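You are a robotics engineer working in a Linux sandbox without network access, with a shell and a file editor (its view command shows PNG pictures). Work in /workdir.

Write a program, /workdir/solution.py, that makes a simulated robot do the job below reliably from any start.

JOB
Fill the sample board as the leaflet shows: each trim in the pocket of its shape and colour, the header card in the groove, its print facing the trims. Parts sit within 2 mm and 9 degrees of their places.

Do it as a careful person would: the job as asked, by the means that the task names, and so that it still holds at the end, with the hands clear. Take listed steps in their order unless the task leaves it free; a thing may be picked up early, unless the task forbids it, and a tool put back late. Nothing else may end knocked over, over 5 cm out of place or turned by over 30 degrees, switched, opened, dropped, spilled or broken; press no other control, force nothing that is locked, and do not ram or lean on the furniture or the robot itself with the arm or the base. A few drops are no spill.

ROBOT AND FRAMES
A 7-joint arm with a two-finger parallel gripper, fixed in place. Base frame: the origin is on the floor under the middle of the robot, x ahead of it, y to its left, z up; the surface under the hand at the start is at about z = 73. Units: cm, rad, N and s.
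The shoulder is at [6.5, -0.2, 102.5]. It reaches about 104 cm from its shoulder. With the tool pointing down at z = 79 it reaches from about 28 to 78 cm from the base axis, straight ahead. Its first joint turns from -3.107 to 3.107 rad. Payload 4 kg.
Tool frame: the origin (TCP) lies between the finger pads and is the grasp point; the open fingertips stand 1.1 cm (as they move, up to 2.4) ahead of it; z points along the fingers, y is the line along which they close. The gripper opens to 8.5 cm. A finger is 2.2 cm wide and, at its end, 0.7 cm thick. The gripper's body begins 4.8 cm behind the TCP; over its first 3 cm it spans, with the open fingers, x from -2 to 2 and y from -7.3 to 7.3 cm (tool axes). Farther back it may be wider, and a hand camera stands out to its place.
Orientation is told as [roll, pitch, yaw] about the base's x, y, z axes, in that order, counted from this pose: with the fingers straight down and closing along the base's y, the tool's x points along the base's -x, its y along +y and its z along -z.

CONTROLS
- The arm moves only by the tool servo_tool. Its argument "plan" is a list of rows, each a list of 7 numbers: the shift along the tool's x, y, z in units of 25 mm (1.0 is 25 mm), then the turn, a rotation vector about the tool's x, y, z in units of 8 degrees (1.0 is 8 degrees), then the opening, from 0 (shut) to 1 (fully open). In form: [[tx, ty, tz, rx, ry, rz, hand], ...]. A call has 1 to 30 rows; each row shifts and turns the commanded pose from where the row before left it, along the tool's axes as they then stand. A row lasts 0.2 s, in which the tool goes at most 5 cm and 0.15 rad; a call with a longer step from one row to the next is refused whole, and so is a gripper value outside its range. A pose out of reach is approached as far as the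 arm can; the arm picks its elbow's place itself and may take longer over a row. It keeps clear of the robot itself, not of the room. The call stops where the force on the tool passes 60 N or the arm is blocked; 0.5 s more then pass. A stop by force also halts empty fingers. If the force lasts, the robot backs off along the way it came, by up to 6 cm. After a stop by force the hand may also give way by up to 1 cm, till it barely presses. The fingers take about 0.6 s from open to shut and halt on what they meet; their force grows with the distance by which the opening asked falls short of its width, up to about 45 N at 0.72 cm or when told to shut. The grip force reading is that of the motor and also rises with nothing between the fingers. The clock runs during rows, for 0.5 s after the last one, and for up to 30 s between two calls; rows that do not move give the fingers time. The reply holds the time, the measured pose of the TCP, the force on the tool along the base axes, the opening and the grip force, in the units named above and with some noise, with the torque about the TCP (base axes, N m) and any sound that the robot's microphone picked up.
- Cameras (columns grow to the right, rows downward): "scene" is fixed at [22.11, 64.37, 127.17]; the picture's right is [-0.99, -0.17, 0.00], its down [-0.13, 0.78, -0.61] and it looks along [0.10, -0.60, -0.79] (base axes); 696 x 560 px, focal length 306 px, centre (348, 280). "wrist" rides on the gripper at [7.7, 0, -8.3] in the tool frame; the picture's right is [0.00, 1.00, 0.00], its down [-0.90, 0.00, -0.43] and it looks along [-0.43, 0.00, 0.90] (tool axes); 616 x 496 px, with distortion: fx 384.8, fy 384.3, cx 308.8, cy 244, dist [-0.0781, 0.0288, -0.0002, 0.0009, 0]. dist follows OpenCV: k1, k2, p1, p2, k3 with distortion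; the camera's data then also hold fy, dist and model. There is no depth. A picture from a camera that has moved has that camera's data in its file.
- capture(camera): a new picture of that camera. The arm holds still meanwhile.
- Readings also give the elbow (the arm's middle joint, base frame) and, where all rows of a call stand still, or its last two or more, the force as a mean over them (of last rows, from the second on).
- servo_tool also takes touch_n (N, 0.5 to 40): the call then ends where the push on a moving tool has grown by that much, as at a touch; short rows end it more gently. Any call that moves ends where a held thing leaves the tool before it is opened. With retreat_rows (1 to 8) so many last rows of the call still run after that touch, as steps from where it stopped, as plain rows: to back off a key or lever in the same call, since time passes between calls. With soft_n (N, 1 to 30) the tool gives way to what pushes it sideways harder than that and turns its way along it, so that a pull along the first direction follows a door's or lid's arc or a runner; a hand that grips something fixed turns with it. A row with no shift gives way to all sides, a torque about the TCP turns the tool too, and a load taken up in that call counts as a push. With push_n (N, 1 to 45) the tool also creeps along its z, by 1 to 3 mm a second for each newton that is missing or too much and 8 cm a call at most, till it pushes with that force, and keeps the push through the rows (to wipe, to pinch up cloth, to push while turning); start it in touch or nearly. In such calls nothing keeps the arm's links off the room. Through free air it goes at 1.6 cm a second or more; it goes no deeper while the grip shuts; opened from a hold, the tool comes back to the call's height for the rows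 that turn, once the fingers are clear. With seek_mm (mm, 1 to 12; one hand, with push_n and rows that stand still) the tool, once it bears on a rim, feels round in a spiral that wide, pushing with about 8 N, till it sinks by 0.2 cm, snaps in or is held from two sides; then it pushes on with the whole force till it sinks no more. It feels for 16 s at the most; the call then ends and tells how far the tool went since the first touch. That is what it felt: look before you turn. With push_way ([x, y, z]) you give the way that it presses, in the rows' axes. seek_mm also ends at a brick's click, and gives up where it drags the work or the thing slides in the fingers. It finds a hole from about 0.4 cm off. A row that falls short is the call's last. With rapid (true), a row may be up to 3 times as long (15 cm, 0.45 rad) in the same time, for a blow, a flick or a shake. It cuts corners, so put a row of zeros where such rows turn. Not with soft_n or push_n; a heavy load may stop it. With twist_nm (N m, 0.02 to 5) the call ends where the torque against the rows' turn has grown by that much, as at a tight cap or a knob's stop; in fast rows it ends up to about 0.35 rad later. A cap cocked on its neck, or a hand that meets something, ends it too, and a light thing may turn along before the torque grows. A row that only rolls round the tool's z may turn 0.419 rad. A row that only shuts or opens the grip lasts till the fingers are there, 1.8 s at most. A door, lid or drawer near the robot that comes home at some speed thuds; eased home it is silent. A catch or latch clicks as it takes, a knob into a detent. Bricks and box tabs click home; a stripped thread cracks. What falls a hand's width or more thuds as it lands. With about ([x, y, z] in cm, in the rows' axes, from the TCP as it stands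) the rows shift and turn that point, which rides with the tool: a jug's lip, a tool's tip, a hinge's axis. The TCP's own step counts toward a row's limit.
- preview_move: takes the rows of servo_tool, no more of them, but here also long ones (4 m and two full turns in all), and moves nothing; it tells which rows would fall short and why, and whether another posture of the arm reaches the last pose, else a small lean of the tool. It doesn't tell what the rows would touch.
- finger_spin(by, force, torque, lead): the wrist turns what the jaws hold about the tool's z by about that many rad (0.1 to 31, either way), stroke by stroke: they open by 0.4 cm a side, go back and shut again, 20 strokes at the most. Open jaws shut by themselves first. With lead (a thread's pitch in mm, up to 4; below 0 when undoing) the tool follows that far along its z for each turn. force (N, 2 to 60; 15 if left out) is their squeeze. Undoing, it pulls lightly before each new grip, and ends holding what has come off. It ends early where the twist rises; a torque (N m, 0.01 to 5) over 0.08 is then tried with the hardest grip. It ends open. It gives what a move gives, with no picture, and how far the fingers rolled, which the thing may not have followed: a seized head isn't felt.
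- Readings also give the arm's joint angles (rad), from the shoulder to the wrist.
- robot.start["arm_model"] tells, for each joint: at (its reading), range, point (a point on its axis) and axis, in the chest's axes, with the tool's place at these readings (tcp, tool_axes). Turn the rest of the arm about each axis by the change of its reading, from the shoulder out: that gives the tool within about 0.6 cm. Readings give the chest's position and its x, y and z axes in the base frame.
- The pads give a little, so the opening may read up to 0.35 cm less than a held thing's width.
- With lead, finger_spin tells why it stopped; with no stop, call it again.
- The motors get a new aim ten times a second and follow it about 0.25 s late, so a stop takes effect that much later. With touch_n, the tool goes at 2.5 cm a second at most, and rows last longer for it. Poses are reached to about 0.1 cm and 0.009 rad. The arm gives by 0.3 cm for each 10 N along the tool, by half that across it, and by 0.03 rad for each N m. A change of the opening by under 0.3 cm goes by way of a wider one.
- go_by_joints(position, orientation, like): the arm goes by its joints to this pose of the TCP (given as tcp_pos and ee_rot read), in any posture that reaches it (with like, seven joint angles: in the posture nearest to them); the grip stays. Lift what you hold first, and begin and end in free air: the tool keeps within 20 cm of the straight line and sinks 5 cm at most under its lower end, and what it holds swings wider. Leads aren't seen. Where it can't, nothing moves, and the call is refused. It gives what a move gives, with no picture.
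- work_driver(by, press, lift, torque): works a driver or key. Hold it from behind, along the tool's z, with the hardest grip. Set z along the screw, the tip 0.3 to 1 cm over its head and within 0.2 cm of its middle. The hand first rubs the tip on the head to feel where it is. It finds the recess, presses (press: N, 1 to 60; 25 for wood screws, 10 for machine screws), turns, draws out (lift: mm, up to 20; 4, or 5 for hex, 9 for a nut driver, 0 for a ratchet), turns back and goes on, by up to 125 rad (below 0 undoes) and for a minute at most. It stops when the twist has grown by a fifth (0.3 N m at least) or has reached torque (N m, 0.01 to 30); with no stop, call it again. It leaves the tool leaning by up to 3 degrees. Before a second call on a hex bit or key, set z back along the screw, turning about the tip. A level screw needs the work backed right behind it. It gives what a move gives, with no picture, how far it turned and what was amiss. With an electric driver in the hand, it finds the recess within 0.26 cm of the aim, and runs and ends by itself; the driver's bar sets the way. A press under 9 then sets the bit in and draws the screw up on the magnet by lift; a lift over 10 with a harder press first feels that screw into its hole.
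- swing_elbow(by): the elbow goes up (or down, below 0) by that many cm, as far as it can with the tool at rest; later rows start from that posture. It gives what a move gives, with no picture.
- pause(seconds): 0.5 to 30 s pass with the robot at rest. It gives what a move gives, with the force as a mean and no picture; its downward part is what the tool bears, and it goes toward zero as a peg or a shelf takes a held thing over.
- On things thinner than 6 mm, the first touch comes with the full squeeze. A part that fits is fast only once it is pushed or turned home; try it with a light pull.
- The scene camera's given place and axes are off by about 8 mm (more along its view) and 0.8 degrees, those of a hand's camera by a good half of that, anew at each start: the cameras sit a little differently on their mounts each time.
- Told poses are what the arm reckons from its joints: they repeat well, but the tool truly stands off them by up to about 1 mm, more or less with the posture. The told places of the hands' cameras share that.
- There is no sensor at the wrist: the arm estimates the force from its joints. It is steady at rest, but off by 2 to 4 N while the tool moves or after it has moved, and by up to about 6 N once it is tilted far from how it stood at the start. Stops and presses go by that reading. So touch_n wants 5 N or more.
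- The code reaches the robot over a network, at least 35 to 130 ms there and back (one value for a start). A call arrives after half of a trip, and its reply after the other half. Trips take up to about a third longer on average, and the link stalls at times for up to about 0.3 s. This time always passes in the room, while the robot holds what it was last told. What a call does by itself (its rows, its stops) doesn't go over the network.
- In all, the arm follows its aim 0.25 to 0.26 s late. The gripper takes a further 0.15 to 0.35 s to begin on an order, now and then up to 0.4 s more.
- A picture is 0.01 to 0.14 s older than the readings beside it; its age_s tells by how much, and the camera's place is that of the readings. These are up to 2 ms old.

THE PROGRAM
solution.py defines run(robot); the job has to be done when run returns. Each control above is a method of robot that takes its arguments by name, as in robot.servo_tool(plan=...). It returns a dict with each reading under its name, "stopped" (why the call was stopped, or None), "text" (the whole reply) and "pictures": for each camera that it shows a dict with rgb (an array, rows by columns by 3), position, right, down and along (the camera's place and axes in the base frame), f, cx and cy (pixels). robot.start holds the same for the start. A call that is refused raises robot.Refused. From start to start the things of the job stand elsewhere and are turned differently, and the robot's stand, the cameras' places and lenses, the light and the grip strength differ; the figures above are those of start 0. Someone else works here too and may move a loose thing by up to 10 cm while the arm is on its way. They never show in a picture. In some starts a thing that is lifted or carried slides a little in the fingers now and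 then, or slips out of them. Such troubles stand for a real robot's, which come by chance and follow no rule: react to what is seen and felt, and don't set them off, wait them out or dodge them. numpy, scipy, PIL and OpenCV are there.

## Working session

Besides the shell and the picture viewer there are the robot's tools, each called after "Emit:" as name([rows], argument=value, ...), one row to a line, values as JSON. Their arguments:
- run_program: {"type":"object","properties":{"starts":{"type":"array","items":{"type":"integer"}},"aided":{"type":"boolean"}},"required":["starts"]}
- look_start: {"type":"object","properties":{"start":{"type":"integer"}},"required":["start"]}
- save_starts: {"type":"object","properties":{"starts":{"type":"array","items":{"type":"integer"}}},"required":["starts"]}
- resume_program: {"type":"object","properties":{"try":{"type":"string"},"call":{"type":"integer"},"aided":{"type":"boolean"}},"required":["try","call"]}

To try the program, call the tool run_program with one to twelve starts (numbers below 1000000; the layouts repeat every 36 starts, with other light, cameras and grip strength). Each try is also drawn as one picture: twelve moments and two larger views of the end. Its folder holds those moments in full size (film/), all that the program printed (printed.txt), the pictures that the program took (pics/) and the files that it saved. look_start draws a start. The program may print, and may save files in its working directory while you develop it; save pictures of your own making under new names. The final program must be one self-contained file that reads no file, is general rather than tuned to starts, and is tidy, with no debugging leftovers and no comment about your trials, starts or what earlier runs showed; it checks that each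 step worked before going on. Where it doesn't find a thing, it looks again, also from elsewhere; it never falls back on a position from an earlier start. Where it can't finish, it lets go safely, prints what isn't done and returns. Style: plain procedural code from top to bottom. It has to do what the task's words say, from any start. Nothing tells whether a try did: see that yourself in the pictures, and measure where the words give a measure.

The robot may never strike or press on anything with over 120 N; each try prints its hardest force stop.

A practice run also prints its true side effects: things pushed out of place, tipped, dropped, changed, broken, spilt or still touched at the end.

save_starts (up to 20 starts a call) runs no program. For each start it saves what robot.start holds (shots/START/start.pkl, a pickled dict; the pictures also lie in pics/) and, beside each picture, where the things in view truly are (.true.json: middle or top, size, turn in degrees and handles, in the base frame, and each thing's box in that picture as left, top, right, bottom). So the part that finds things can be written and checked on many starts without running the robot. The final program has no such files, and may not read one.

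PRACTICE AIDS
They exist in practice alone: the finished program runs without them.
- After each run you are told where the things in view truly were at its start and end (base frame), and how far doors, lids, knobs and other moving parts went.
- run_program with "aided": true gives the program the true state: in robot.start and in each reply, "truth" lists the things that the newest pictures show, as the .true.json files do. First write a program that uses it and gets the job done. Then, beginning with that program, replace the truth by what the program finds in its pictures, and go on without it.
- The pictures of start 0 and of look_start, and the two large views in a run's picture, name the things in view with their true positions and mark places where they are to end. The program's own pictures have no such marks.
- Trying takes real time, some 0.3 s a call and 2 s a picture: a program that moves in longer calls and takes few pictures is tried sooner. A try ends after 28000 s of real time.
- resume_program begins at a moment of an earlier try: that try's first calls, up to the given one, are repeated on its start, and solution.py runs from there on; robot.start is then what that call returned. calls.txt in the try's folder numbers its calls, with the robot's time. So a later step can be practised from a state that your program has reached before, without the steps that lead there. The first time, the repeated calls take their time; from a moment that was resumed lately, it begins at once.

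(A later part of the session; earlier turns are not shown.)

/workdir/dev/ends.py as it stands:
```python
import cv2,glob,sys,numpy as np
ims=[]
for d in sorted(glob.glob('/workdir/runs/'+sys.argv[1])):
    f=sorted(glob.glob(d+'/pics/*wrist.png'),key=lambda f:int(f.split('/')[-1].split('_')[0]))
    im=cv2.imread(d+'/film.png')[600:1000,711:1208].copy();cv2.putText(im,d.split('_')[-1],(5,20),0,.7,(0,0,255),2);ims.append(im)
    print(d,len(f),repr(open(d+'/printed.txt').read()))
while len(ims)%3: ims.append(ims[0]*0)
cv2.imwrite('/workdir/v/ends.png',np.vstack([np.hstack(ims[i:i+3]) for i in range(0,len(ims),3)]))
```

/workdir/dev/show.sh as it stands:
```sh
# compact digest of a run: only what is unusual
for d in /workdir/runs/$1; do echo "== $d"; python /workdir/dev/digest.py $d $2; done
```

```bash
cd /workdir && sed -n 1,620p dev/final.py
```

```text
"""Fill the sample board in the leaflet's order: drum locks, twin locks, bell ends, buckles, card.

Lengths are in cm and angles in rad. A pose is a 4 x 4 matrix. The board's frame lies in the
middle of its face, x along the rows and y toward the groove. A part's frame lies in the middle
of its foot, z toward its top.
"""
from functools import lru_cache
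from itertools import product
from types import SimpleNamespace

import cv2
import numpy as np
from scipy.optimize import least_squares, linear_sum_assignment
from scipy.spatial.transform import Rotation

DEG = np.pi / 180
UP = np.array([0.0, 0.0, 1.0])
COMPASS = np.array([[np.cos(a), np.sin(a)] for a in np.arange(24) * np.pi / 12])

# The robot.
TOOL_DOWN = np.diag([-1.0, 1.0, -1.0])
CAMERA_MOUNT = np.array([[0, -0.90269, -0.43029, 7.7], [1, 0, 0, 0],
                         [0, -0.43029, 0.90269, -8.3], [0, 0, 0, 1]])
FULL_OPENING = 8.53
ROUGH_TABLE_Z = 73.0

# The board: each kind's row, and the length and width of its pockets.
COLOURS = ("red", "yellow", "green", "blue")
KINDS = ("drum lock", "twin lock", "bell end", "buckle")
ROUND = ("drum lock", "bell end")
COLUMN_X = (-8.1, -2.7, 2.7, 8.1)
POCKETS = {"drum lock": (5.0, 1.9, 1.9), "twin lock": (1.5, 2.7, 1.4),
           "bell end": (-2.0, 1.6, 1.6), "buckle": (-6.0, 4.5, 2.8)}
STRIPE = (-8.4, 4.0, 0.8)
FACE = (-0.9, 22.4, 16.4)
FACE_HEIGHT = 1.8
POCKET_DEPTH = 0.4
GROOVE_Y = 8.4
GROOVE_DEPTH = 1.0
GROOVE_END_HEIGHT = 0.8
TRAY_FLOOR = 0.4
HOLDER_FLOOR = 0.8

# The parts.
SIZES = {"drum lock": (1.8, 1.8, 2.8), "twin lock": (2.6, 1.3, 2.6), "bell end": (1.5, 1.5, 2.0),
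         "buckle": (4.4, 2.7, 1.2), "card": (14.0, 0.3, 5.5)}


# ---------------------------------------------------------------- geometry

def turn(vector):
    return cv2.Rodrigues(np.asarray(vector, float))[0]


def turn_vector(rotation):
    return Rotation.from_matrix(rotation).as_rotvec()


def pose_of(position=(0, 0, 0), rotation=np.eye(3)):
    pose = np.eye(4)
    pose[:3, :3] = rotation
    pose[:3, 3] = position
    return pose


def level_pose(position, yaw):
    return pose_of(position, turn(UP * yaw))


def inverse(pose):
    return pose_of(-pose[:3, :3].T @ pose[:3, 3], pose[:3, :3].T)


def shifted(pose, by):
    return pose_of(pose[:3, 3] + by, pose[:3, :3])


def nudged(pose, by):
    """A pose shifted along and turned about its own axes."""
    return pose @ pose_of(by[:3], turn(by[3:6]))


def carry(pose, points):
    return np.asarray(points, float) @ pose[:3, :3].T + pose[:3, 3]


def heading(vector):
    return np.arctan2(vector[1], vector[0])


def wrap(angle, period=2 * np.pi):
    return (angle + period / 2) % period - period / 2


def unit(vectors):
    return vectors / np.maximum(np.linalg.norm(vectors, axis=-1, keepdims=True), 1e-9)


def apart(a, b):
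    """Distance and angle between two poses."""
    return (np.linalg.norm(a[:3, 3] - b[:3, 3]),
            np.linalg.norm(turn_vector(a[:3, :3].T @ b[:3, :3])))


def grid(xs, ys, z=0.0):
    x, y = np.meshgrid(xs, ys)
    return np.stack([x, y, np.full(x.shape, float(z))], -1)


# ---------------------------------------------------------------- cameras

def told_pose(picture):
    axes = np.array([picture["right"], picture["down"], picture["along"]], float).T
    return pose_of(picture["position"], Rotation.from_matrix(axes).as_matrix())


def make_view(picture, pose):
    """A picture with its camera's lens and pose, and a mask for what is hidden in it."""
    rgb = np.asarray(picture["rgb"]).astype(np.float32)
    return SimpleNamespace(
        rgb=balanced(rgb), pose=pose, hidden=np.zeros(rgb.shape[:2], np.uint8),
        focal=np.array([picture["f"], picture.get("fy", picture["f"])], float),
        centre=np.array([picture["cx"], picture["cy"]], float) - 0.5,
        dist=np.array(picture.get("dist", np.zeros(5)), float))


def balanced(rgb):
    """The picture without its colour cast, judged from its pale parts."""
    pixels = rgb[::4, ::4].reshape(-1, 3)
    high, low = pixels.max(1), pixels.min(1)
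    pale = pixels[(high > 50) & (high < 250) & (low > 0.62 * high)]
    if len(pale) < 200:
        return rgb
    return rgb / np.median(pale / pale.mean(1, keepdims=True), axis=0)


def project(view, points):
    local = (points - view.pose[:3, 3]) @ view.pose[:3, :3]
    depth = np.maximum(local[..., 2], 0.1)
    x, y = local[..., 0] / depth, local[..., 1] / depth
    k1, k2, p1, p2, k3 = view.dist
    r2 = np.minimum(x * x + y * y, 2.0)
    gain = 1 + r2 * (k1 + r2 * (k2 + r2 * k3)) + 2 * np.clip(p1 * y + p2 * x, -0.1, 0.1)
    return np.stack([x * gain + p2 * r2, y * gain + p1 * r2], -1) * view.focal + view.centre


def rays(view, pixels):
    flat = ((np.asarray(pixels, float) - view.centre) / view.focal).reshape(-1, 1, 2)
    flat = cv2.undistortPoints(flat, np.eye(3), view.dist).reshape(-1, 2)
    return np.c_[flat, np.ones(len(flat))] @ view.pose[:3, :3].T


def at_height(view, pixels, z):
    ways = rays(view, pixels)
    lengths = (z - view.pose[2, 3]) / np.minimum(ways[:, 2], -1e-3)
    return view.pose[:3, 3] + ways * lengths[:, None]


def in_sight(view, pixels, border=3):
    rows, columns = view.hidden.shape
    u, v = pixels[..., 0], pixels[..., 1]
    inside = (u >= border) & (u < columns - 1 - border) & (v >= border) & (v < rows - 1 - border)
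    u, v = np.where(inside, u + 0.5, 0).astype(int), np.where(inside, v + 0.5, 0).astype(int)
    return inside & (view.hidden[v, u] == 0)


def sample(image, pixels):
    pixels = np.clip(pixels, -10, 4000).astype(np.float32)
    return cv2.remap(image, pixels[..., 0], pixels[..., 1], cv2.INTER_LINEAR,
                     borderMode=cv2.BORDER_REPLICATE)


def profiles(view, pixels, normals, reach):
    """Colours along each normal, every half pixel."""
    steps = np.arange(-reach - 2.5, reach + 2.6, 0.5)
    return steps, sample(view.rgb, pixels[:, None] + steps[None, :, None] * normals[:, None])


def steepest_rise(steps, values, allowed=True):
    """Where each profile rises most, to a fraction of a pixel, and the index of that place."""
    slope = np.zeros_like(values)
    slope[:, 1:-1] = values[:, 2:] - values[:, :-2]
    peak = 5 + (slope * allowed)[:, 5:-5].argmax(1)
    near = peak[:, None] + np.arange(-3, 4)
    weights = np.take_along_axis(slope, near, 1)
    weights = np.maximum(weights - 0.3 * weights[:, 3:4], 1e-6)
    return (steps[near] * weights).sum(1) / weights.sum(1), peak


def mask_of(view, shapes):
    """The pixels that convex shapes cover, with a small border."""
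    mask = np.zeros_like(view.hidden)
    for corners in shapes:
        outline = cv2.convexHull(np.clip(project(view, corners), -3000, 3000).astype(np.float32))
        cv2.fillConvexPoly(mask, np.round(outline * 16).astype(np.int32), 1, shift=4)
    return cv2.dilate(mask, np.ones((5, 5)))


def hiding(view, shapes):
    return SimpleNamespace(**{**vars(view), "hidden": view.hidden | mask_of(view, shapes)})


# ---------------------------------------------------------------- seeing the board

def board_pattern(points):
    """1 where the board's face is white and 0 in its pockets and stripes and round it."""
    x, y = points[..., 0], points[..., 1]
    white = (abs(x) < FACE[1] / 2) & (abs(y - FACE[0]) < FACE[2] / 2)
    off = abs(abs(abs(x) - 5.4) - 2.7)
    for kind, (row, length, width) in [*POCKETS.items(), ("stripe", STRIPE)]:
        if kind in ROUND:
            white &= np.hypot(off, y - row) > length / 2
        else:
            white &= (off > length / 2) | (abs(y - row) > width / 2)
    return white.astype(np.float32)


def detail(image):
    return cv2.GaussianBlur(image, (0, 0), 0.9) - cv2.GaussianBlur(image, (0, 0), 3.0)


def spot_board(view, face_z, middle=(50.0, 0.0), span=(45.0, 75.0), yaws=range(0, 360, 4)):
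    """The best match of the board's pattern in a view: its score and the rough pose."""
    cell = 0.4
    ground = grid(np.arange(-span[0], span[0], cell) + middle[0],
                  np.arange(-span[1], span[1], cell) + middle[1], face_z)
    pixels = project(view, ground)
    seen = cv2.erode(in_sight(view, pixels).astype(np.uint8), np.ones((5, 5)))
    flat = detail(np.log(sample(view.rgb.min(2), pixels) + 15)) * seen
    flat += 0.03 * (np.indices(flat.shape).sum(0) % 2).astype(np.float32)
    half = 36
    patch = grid(np.arange(-half, half + 1) * cell, np.arange(-half, half + 1) * cell)

    def match(yaw):
        local = patch @ turn(UP * yaw)
        inner = (abs(local[..., 0]) < 11) & (abs(local[..., 1]) < 9)
        scores = cv2.matchTemplate(flat, detail(board_pattern(local)) * inner, cv2.TM_CCORR_NORMED)
        _, score, _, (column, row) = cv2.minMaxLoc(scores)
        return score, yaw, row + half, column + half

    best = max(match(yaw * DEG) for yaw in yaws)
    score, yaw, row, column = max(match(best[1] + step * DEG) for step in range(-2, 3))
    return score, level_pose(ground[row, column], yaw)


def rectangle_rim(x, y, length, width, spacing, outward=1):
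    """Rows of a point on a rectangle's rim and the way from there to the white side."""
    rows = []
    for way, depth, side in (((1, 0, 0), length, width), ((0, 1, 0), width, length)):
        for way in (np.array(way), -np.array(way)):
            reach = side / 2 - min(0.25, side / 4)
            for along in np.linspace(-reach, reach, max(int(side / spacing), 4)):
                point = [x, y, 0] + way * depth / 2 + np.cross(UP, way) * along
                rows.append(np.r_[point, way * outward])
    return np.array(rows)


def board_rims():
    """The rims of the pockets, the stripes and the white face itself."""
    rims = [rectangle_rim(0, *FACE, 0.6, outward=-1)]
    for x in COLUMN_X:
        for kind, (y, length, width) in [*POCKETS.items(), ("stripe", STRIPE)]:
            if kind in ROUND:
                ways = np.c_[COMPASS, np.zeros(len(COMPASS))]
                rims.append(np.c_[[x, y, 0] + ways * length / 2, ways])
            else:
                rims.append(rectangle_rim(x, y, length, width, 0.4))
    return np.vstack(rims)


BOARD_RIMS = board_rims()


def white_edges(view, pose, rims, reach):
    """The rim points that show in a view: the points, their pixels and the edge normals."""
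    points, ways = rims[:, :3], rims[:, 3:]
    pixels = project(view, carry(pose, points))
    along = project(view, carry(pose, points + 0.01 * np.cross(UP, ways))) - pixels
    normals = unit(along[:, ::-1] * [-1, 1])
    steps, colours = profiles(view, pixels, normals, reach)
    paleness = colours.min(2)
    offsets, peak = steepest_rise(steps, paleness)
    pixels = pixels + normals * offsets[:, None]
    index = np.arange(len(points))
    dark, light = paleness[index, peak - 4], paleness[index, peak + 4]
    good = (dark < 0.7 * light) & (light > 0.75 * colours[index, peak + 5].max(1)) & (light > 50)
    good &= in_sight(view, pixels) & in_sight(view, pixels + normals * 3)
    return points[good], pixels[good], normals[good]


def edge_misses(view, pose, edges):
    points, pixels, normals = edges
    return ((project(view, carry(pose, points)) - pixels) * normals).sum(1)


def fit_rims(view, pose, rims=BOARD_RIMS, reaches=(8, 4, 2)):
    """A level thing's pose refined on its white rims, or None if they don't agree with it."""
    start, change = pose, np.zeros(5)

    def moved(x):
        return start @ level_pose(x[:3], x[3] / 10)

    for reach in reaches:
        edges = white_edges(view, pose, rims, reach)
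        if len(edges[0]) < 40:
            return None
        change = least_squares(
            lambda x: np.r_[edge_misses(view, moved(x), edges) + x[4], x * [1, 1, 3, 1, 2]],
            change, loss="cauchy", f_scale=reach / 5).x
        pose = moved(change)
    agree = abs(edge_misses(view, pose, edges) + change[4]) < 0.7
    spread = np.linalg.eigvalsh(edges[2][agree].T @ edges[2][agree])[0]
    expected = in_sight(view, project(view, carry(pose, rims[:, :3]))).sum()
    return pose if agree.sum() > 0.6 * expected and spread > 2.5 else None


def camera_over_board(view, guess):
    """The camera's pose in the board's frame, from that view alone, or None."""
    board = fit_rims(view, guess)
    if board is None:
        return None
    for reach in (3, 2):
        edges = white_edges(view, board, BOARD_RIMS, reach)
        change = least_squares(lambda x: edge_misses(view, nudged(board, x), edges) + x[6],
                               np.zeros(7), loss="cauchy", f_scale=reach / 5).x
        board = nudged(board, change)
    return inverse(board) @ view.pose


def calibrate(sights, board):
    """From pairs of the tool's pose and the camera's pose over the board: the camera's pose on
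    the hand, the board's pose at its given height, and the misfit."""
    def misses(x):
        mount, pose = nudged(CAMERA_MOUNT, x), nudged(board, x[6:] * (1, 1, 0, 1, 1, 1))
        errors = [inverse(tool) @ pose @ camera @ inverse(mount) for tool, camera in sights]
        return np.concatenate([np.r_[error[:3, 3], 30 * turn_vector(error[:3, :3])] for error in errors])

    best = least_squares(lambda x: np.r_[misses(x), 0.01 * x], np.zeros(12)).x
    pose = board @ level_pose((*best[6:8], 0), best[11])
    return nudged(CAMERA_MOUNT, best), pose, abs(misses(best)).max()


def column_colours(views, board):
    """The colour of each column, read from its stripe."""
    spots = carry(board, grid(COLUMN_X, [STRIPE[0]]))
    votes = sum(np.vstack([has_colour(sample(view.rgb, project(view, spots)), colour)
                           & in_sight(view, project(view, spots)) for colour in COLOURS])
                for view in views)
    return [COLOURS[index] for index in linear_sum_assignment(-votes.T)[1]]


# ---------------------------------------------------------------- seeing the trims

def lathe(*profile):
    angles = np.arange(28) * np.pi / 14
    return np.array([[r * np.cos(a), r * np.sin(a), z] for r, z in profile for a in angles])


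def block(length, width, low, high, bevel=0.0):
    corners = [[sx * (length / 2 - cut[0]), sy * (width / 2 - cut[1]), z]
               for cut in (1 - np.eye(3)) * bevel for sx in (-1, 1) for sy in (-1, 1)
               for z in (low + cut[2], high - cut[2])]
    return np.unique(corners, axis=0)


# Each shape as convex pieces.
SHAPES = {
    "drum lock": [lathe((0.84, 0), (0.9, 0.06), (0.9, 1.92), (0.82, 2.0)),
                  lathe((0.62, 1.9), (0.62, 2.72), (0.54, 2.8))],
    "twin lock": [block(2.6, 1.3, 0, 1.93, 0.15), block(1.96, 0.81, 1.7, 2.6, 0.1)],
    "bell end": [lathe((0.75, 0), (0.75, 1.0), (0.68, 1.5), (0.54, 1.8), (0.42, 2.0))],
    "buckle": [block(4.4, 2.7, 0, 1.2)],
    "card": [block(14.0, 0.3, 0, 5.5)]}
CARD_PRINT = block(14.0, 0.0, 1.0, 5.5) - [0, 0.15, 0]
BELL_HOLE = lathe((0.25, 2.0))

# Each colour's hue and its tolerance in degrees, and its least saturation.
HUES = {"red": (0, 12, 0.36), "yellow": (48, 11, 0.42), "green": (130, 25, 0.2),
        "blue": (228, 12, 0.36), "header": (215, 12, 0.3)}

# The ways a trim can rest: the turn from upright, and the yaw after which its outline repeats.
ROUND_RESTS = (((0, 0, 0), 1), ((90, 0, 0), 360), ((180, 0, 0), 1))
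RESTS = {"drum lock": ROUND_RESTS, "bell end": ROUND_RESTS,
         "twin lock": (((0, 0, 0), 180), ((90, 0, 0), 360), ((0, 90, 0), 360), ((180, 0, 0), 180)),
         "buckle": (((0, 0, 0), 180), ((90, 0, 0), 180), ((0, 90, 0), 180))}
ATTITUDES = {kind: np.array([turn(UP * yaw * DEG) @ turn(np.array(tilt) * DEG)
                             for tilt, period in RESTS[kind] for yaw in range(0, period, 4)])
             for kind in KINDS}
ANY_WAY = (0.5, 0.5, 0.5, 0.3, 0.3, 0.3)


def sliding(kind, pose):
    """The slack for fitting a trim that keeps its height and tilt."""
    return 0.5, 0.5, 0, 0, 0, 0 if kind in ROUND and abs(pose[2, 2]) > 0.99 else 0.1


def middle_of(kind, pose):
    return carry(pose, UP * SIZES[kind][2] / 2)


def has_colour(rgb, colour, strength=1.0):
    hsv = cv2.cvtColor(np.ascontiguousarray(rgb, np.float32), cv2.COLOR_RGB2HSV)
    hue, tolerance, saturation = HUES[colour]
    needed = strength * np.maximum(saturation * np.minimum(hsv[..., 2], 125), 13)
    return (hsv[..., 1] * hsv[..., 2] > needed) & (abs(wrap(hsv[..., 0] - hue, 360)) < tolerance / strength)


def colour_edges(view, pixels, normals, colour, reach):
    """Where a colour ends along each normal, and whether it clearly does."""
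    steps, colours = profiles(view, pixels, normals, reach)
    own = has_colour(colours, colour)
    tint = cv2.cvtColor(np.float32([[[HUES[colour][0], 0.8, 1]]]), cv2.COLOR_HSV2RGB)[0]
    ground = unit((colours * (~own * (steps > -1))[..., None]).sum(1) + 10)
    contrast = tint - ground * (ground * tint).sum(1, keepdims=True)
    offsets, peak = steepest_rise(steps, -(colours * contrast[:, None]).sum(2),
                                  np.roll(own, 3, 1) & ~np.roll(own, -5, 1))
    index = np.arange(len(pixels))
    return pixels + normals * offsets[:, None], own[index, peak - 3] & ~own[index, peak + 5]


def colour_patches(view, colour, ignored):
    """Outlines of the patches of a colour that are wholly in sight."""
    mask = has_colour(cv2.GaussianBlur(view.rgb, (0, 0), 0.7), colour) & (ignored == 0)
    mask = cv2.morphologyEx(mask.astype(np.uint8), cv2.MORPH_CLOSE, np.ones((3, 3)))
    mask = cv2.morphologyEx(mask, cv2.MORPH_OPEN, np.ones((3, 3)))
    patches = []
    for outline in cv2.findContours(mask, cv2.RETR_EXTERNAL, cv2.CHAIN_APPROX_NONE)[0]:
        pixels = outline[:, 0].astype(float)
        if cv2.contourArea(outline) > 60 and in_sight(view, pixels).all():
            normals = unit(np.roll(pixels, 3, 0) - np.roll(pixels, -3, 0))[:, ::-1] * [1, -1]
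            pixels, good = colour_edges(view, pixels, normals, colour, 3)
            if good.mean() > 0.45:
                patches.append(pixels[good])
    return patches


def match_patch(view, outline, floor_z):
    """For each kind: how far each resting attitude's outline misses a patch, and where it lies."""
    extent = (outline @ COMPASS.T).max(0)
    spot = at_height(view, [COMPASS.T @ extent / 12], floor_z + 1.0)[0]
    pixel = project(view, spot)
    slope = (project(view, spot + 0.1 * np.eye(3)[:2]) - pixel) * 10
    ray = spot - view.pose[:3, 3]
    matches = {}
    for kind in KINDS:
        corners = (np.vstack(SHAPES[kind]) - UP * SIZES[kind][2] / 2) @ ATTITUDES[kind].swapaxes(1, 2)
        middles = spot + np.outer(-corners[..., 2].min(1) - 1.0, ray / ray[2])
        misses = extent - (project(view, corners + middles[:, None]) @ COMPASS.T).max(1)
        shifts = misses @ COMPASS / 12
        misses -= shifts @ COMPASS.T
        misses -= np.clip(misses.mean(1, keepdims=True), -0.6, 0.6)
        middles[:, :2] += shifts @ np.linalg.inv(slope)
        scale = 0.35 + 0.01 * max(SIZES[kind][0], 2.0) * np.linalg.norm(slope, 2)
        matches[kind] = np.sqrt((misses ** 2).mean(1)) / scale, middles
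    return matches


def silhouette(view, pose, pieces, spacing):
    """Points of a shape on its outline in a view, their pixels and the outward normals."""
    flats = [project(view, carry(pose, piece)).astype(np.float32) for piece in pieces]
    hulls = [cv2.convexHull(flat, returnPoints=False)[:, 0] for flat in flats]
    found = []
    for index, (piece, flat, hull) in enumerate(zip(pieces, flats, hulls)):
        sides = np.roll(flat[hull], -1, 0) - flat[hull]
        ends = np.r_[0, np.cumsum(np.linalg.norm(sides, axis=1))]
        stations = np.arange(spacing / 2, ends[-1], spacing)
        side = np.searchsorted(ends, stations) - 1
        share = ((stations - ends[side]) / np.diff(ends)[side])[:, None]
        points = piece[hull[side]] * (1 - share) + piece[np.roll(hull, -1)[side]] * share
        rows = np.c_[points, project(view, carry(pose, points)), unit(sides[side, ::-1] * [1, -1])]
        for other in set(range(len(pieces))) - {index}:
            polygon = flats[other][hulls[other]]
            rows = rows[[cv2.pointPolygonTest(polygon, tuple(row[3:5]), True) <= 0 for row in rows]]
        found.append(rows)
    return np.split(np.vstack(found), [3, 5], axis=1)


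def grazing(view, pixels, normals):
    """Which outline points lie at the foot of a wall seen so steeply that it mirrors the ground."""
    outward = np.c_[normals, ((view.centre - pixels) / view.focal * normals).sum(1)]
    rise = unit(outward) @ view.pose[2, :3]
    return (-0.45 < rise) & (rise < -0.05)


def outline_edges(view, pose, pieces, colour, reach):
    """The sharp edges along a shape's outline (shape points, pixels, normals), and for each point
    of it that is in sight whether the colour only fades out there, as it does on gloss."""
    points, pixels, normals = silhouette(view, pose, pieces, 2.0)
    shown = in_sight(view, pixels) & in_sight(view, pixels + 4 * normals)
    shown &= ~grazing(view, pixels, normals)
    if not shown.any():
        return (points[shown], pixels[shown], normals[shown]), shown[shown]
    found, good = colour_edges(view, pixels, normals, colour, reach)
    chroma = np.ptp(profiles(view, found, normals, 3)[1], axis=2)
    good &= chroma[:, 8] - chroma[:, 14] > 0.5 * (chroma[:, :4] - chroma[:, -4:]).mean(1)
    good &= shown & in_sight(view, found)
    own = has_colour(profiles(view, pixels - 4 * normals, normals, 5)[1], colour)
    fading = own[:, :20].any(1) & ~own[:, -1] & ~good
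    return (points[good], found[good], normals[good]), fading[shown]


def hole_edges(view, pose, colour, reach):
    """The same for the dark hole in a bell end's top, which stays sharp in any light."""
    points, pixels, normals = silhouette(view, pose, [BELL_HOLE], 0.8)
    shown = in_sight(view, pixels) & (unit(view.pose[:3, 3] - pose[:3, 3]) @ pose[:3, 2] > 0.55)
    if not shown.any():
        return (points[shown], pixels[shown], normals[shown]), shown[shown]
    steps, colours = profiles(view, pixels, normals, reach)
    shade, chroma = colours.max(2), np.ptp(colours, axis=2)
    rim = np.roll(chroma * has_colour(colours, colour, 0.3), -4, 1) > 1.5 * np.roll(chroma, 5, 1)
    offsets, peak = steepest_rise(steps, shade, rim)
    index = np.arange(len(points))
    good = shown & rim[index, peak] & (shade[index, peak - 4] < 0.7 * shade[index, peak + 4])
    found = pixels + normals * offsets[:, None]
    return (points[good], found[good], normals[good]), ~shown[shown]


def aim_at_hole(views, pose):
    """A drum lock's pose, spun so that its y runs through the dark cord hole in its side.

    Where no hole shows, that is the least spin that puts it out of sight.
    """
    spins = np.arange(-90, 90) * DEG
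    across, up = np.vstack([0.18 * COMPASS, 0.4 * COMPASS]).T
    score = -0.02 * abs(spins)
    for view, side in product(views, (-1, 1)):
        angles = spins + side * np.pi / 2
        around = angles[:, None] + across / 0.9
        wall = np.stack(np.broadcast_arrays(0.9 * np.cos(around), 0.9 * np.sin(around), 1.2 + up), -1)
        pixels = project(view, carry(pose, wall))
        hole, ring = np.split(sample(view.rgb, pixels).max(2) + 1, 2, axis=1)
        eye = carry(inverse(pose), view.pose[:3, 3]) - 1.2 * UP
        size = view.focal[0] * (np.hypot(*eye[:2]) - 0.9) / (eye @ eye)
        weight = np.clip(size / 4 - 0.7, 0, 1) * np.clip(5 * np.cos(angles - heading(eye)) - 2, 0, 1)
        score += weight * in_sight(view, pixels).all(1) * (0.82 - hole.mean(1) / np.median(ring, axis=1))
    return pose @ level_pose((0, 0, 0), spins[score.argmax()])


def fit_trim(views, part, pose, slack, lowest=0.0, axes=np.eye(3), reaches=(6, 3, 2)):
    """A part's pose refined on its edges above a level of its own, and the share that then agrees.

    slack tells how far it may be off: along the axes, then about them. Gloss washes the colour
    out toward the outline, so an edge may be found somewhat inside it.
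    """
    pieces = [np.maximum(piece, (-np.inf, -np.inf, lowest))
              for piece in ([CARD_PRINT] if part.kind == "card" else SHAPES[part.kind])]
    start, change = pose, np.zeros(7)

    def moved(x):
        x = x[:6] * slack
        return pose_of(start[:3, 3] + axes @ x[:3], turn(axes @ x[3:]) @ start[:3, :3])

    def insets(x):
        return np.concatenate([edge_misses(view, moved(x), edges) for view, edges, _ in found])

    def misses(x):
        return insets(x) - 0.5 - np.tanh(0.3 * x[6])

    for reach in reaches:
        found = [(view, *outline_edges(view, pose, pieces, part.colour, reach + 0.5)) for view in views]
        if part.kind == "bell end":
            found += [(view, *hole_edges(view, pose, part.colour, reach + 0.5)) for view in views]
        if len(insets(change)) < 8:
            return start, 0.0
        for spread in (reach, reach / 2, reach / 2.5):
            now = misses(change)
            slopes = np.array([misses(change + 0.01 * way) - now for way in np.eye(7)]) * 100
            weighted = slopes / (1 + (now / spread) ** 2)
            change = change - np.linalg.solve(weighted @ slopes.T + np.eye(7), weighted @ now + change)
            change[6] = np.clip(change[6], -5, 5)
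        pose = moved(change)
    fading = np.concatenate([fading for *_, fading in found])
    return pose, ((abs(insets(change) - 0.7) < 1.6).sum() + 0.5 * fading.sum()) / max(len(fading), 16)


# ---------------------------------------------------------------- seeing what stands about

# Each thing's shape, the side of the board where it is looked for, and the mix of red, green
# and blue in which it stands out from the table.
LEAFLET_LEAN = turn([-30 * DEG, 0, 0])
FIXTURES = {
    "left tray": (block(12.6, 25.0, 0, 1.1, 0.3), (-21, 2), (-0.3, -0.3, -0.3)),
    "right tray": (block(12.6, 25.0, 0, 1.1, 0.3), (21, 2), (-0.3, -0.3, -0.3)),
    "label box": (block(12.4, 11.0, 0, 7.0, 0.5), (-38, 5), (-0.8, -0.3, 0.3)),
    "shirts": (block(19.0, 23.0, 0, 4.2, 1.0), (45, 2), (-0.8, 0.4, 0.4)),
    "leaflet": (block(42.0, 0.1, 0, 30.0) @ LEAFLET_LEAN.T, (0, 22), (0.5, 0.5, 0.5)),
    "holder": (block(15.2, 4.4, 0, 0.8), (0, 15), (1.0, 0.0, -1.0))}
PRINT_MIX = (-0.7, 0.0, 0.7)


def fit_fixture(views, pose, shape, mix):
    """The pose near a given one at which a shape's outline stands out most, and by how much."""
    shades = [cv2.GaussianBlur(np.log(view.rgb + 10) @ np.float32(mix), (0, 0), 1) for view in views]
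    for step, count in ((1.0, 7), (0.4, 3), (0.15, 3), (0.06, 2)):
        ticks = np.arange(-count, count + 1) * step
        trials = np.array([pose @ level_pose((x, y, 0), spin * 3 * DEG)
                           for x in ticks for y in ticks for spin in ticks])
        total, seen = np.zeros(len(trials)), 1
        for view, shade in zip(views, shades):
            points, pixels, normals = silhouette(view, pose, [shape], 20 * np.sqrt(step))
            shown = in_sight(view, pixels)
            if shown.sum() < 5:
                continue
            pixels = project(view, points[shown] @ trials[:, :3, :3].swapaxes(1, 2)
                             + trials[:, None, :3, 3])
            inner, outer = (pixels + side * normals[shown] * (1 + 9 * step) for side in (-1, 1))
            contrast = np.tanh((sample(shade, inner) - sample(shade, outer)) / 0.4)
            total += (contrast * in_sight(view, inner) * in_sight(view, outer)).sum(1)
            seen += shown.sum()
        pose = trials[total.argmax()]
    return pose, total.max() / seen


def find_fixture(views, pose, shape, mix):
    """The same over a wide area; a fit farther off has to be clearly the better one."""
    fits = [fit_fixture(views, pose @ pose_of((x, y, 0)), shape, mix)
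            for x, y in product((0, -10, 10), repeat=2)]
    best = max(fits, key=lambda fit: fit[1])
    return best if best[1] > fits[0][1] + 0.08 else fits[0]
```

```bash
cd /workdir/dev && sh show.sh '032*' | cut -c1-220 | head -80; python ends.py '032*'
```

```text
== /workdir/runs/032_start27
c38 p15 PLAN red drum lock 67.300 [29.009 -11.319 -1.8] 1.000 (True 1.195 1.800 0.000)
    (cut short)
c42 p16 PLAN red drum lock 92.300 [29.04 -11.294 -1.8] 1.000 (True 1.188 1.800 0.000)
    c50 p19 held 0.411 -0.021 0.837 err [0.02 0. -0.1] tilt 0
c84 p28 PLAN blue drum lock 159.600 [24.33 9.137 -1.412] 1.000 (True 1.811 1.800 -5.000)
    (cut short)
c128 p41 PLAN green twin lock 226.800 [-23.753 -12.696 -1.412] 1.000 (True 1.122 2.600 0.000)
    c136 p44 held 0.900 0.217 0.841 err [-0.02 -0.02 0.12] tilt 0
c224 p67 PLAN blue bell end 389.000 [30.618 -3.503 -1.815] 1.000 (True 1.389 1.500 0.000)
    c231 p69 STOP stopped in row 7: the held thing left the tool; the commande 12.694 0.005 [-0.2, -0.3, 0.8] 0.000 [0.016, 0.827
c387 p112 holder card 0.955 [0.067 0.071 -0.004] 
    c408 p116 groove card [0.944 0.444 0.423] [-0.025 -0.018 -0.013] [0.443 -0.029 0.]
clean blocks 19 last c416 p118 board ([0.038 0.017 0.023] 0.0
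== /workdir/runs/032_start63
c42 p15 PLAN red drum lock 75.300 [29.058 -11.329 -1.8] 1.000 (True 1.195 1.800 0.000)
    (cut short)
c44 p16 PLAN red drum lock 97.300 [29.034 -11.346 -1.8] 1.000 (True 1.190 1.800 0.000)
    c52 p19 held 0.438 -0.012 0.841 err [-0.02 -0.04 -0.03] tilt 0
c58 p20 PLAN yellow drum lock 122.900 [-17.838 -10.531 -1.403] 1.000 (True 1.674 1.800 0.000)
    (cut short)
c88 p29 PLAN blue drum lock 168.500 [24.385 9.172 -1.388] 1.000 (True 1.327 1.800 0.000)
    (cut short)
c260 p76 PLAN yellow buckle 453.300 [-27.049 -4.629 -1.406] 1.000 (True 4.711 2.700 10.000)
    c268 p79 held 0.972 -0.109 0.919 err [0.1 -0.05 0.02] tilt 0
c311 p90 PLAN blue buckle 544.000 [20.942 10.145 -1.381] 1.000 (True 2.601 2.700 0.000)
    c322 p93 sunk [0.06 0.057 0.299] [-0.6, -0.2, -0.6]
    c325 p93 sunk again [-0.04 0.017 -0.041] [1.2, -0.5, 1.5]
c333 p95 holder card 0.908 [0.02 0.075 -0.004] err [0.07 -0.04 0.04] tilt 0
    c357 p99 groove card [0.903 0.5 0.375] [-0.022 -0.018 -0.001] [0.355 -0.087 -0.]
clean blocks 16 last c367 p101 board ([0.036 0.018 0.015] 0.0
/workdir/runs/032_start27 119 'real 573 cpu 51\n'
/workdir/runs/032_start63 102 'real 503 cpu 43\n'
```

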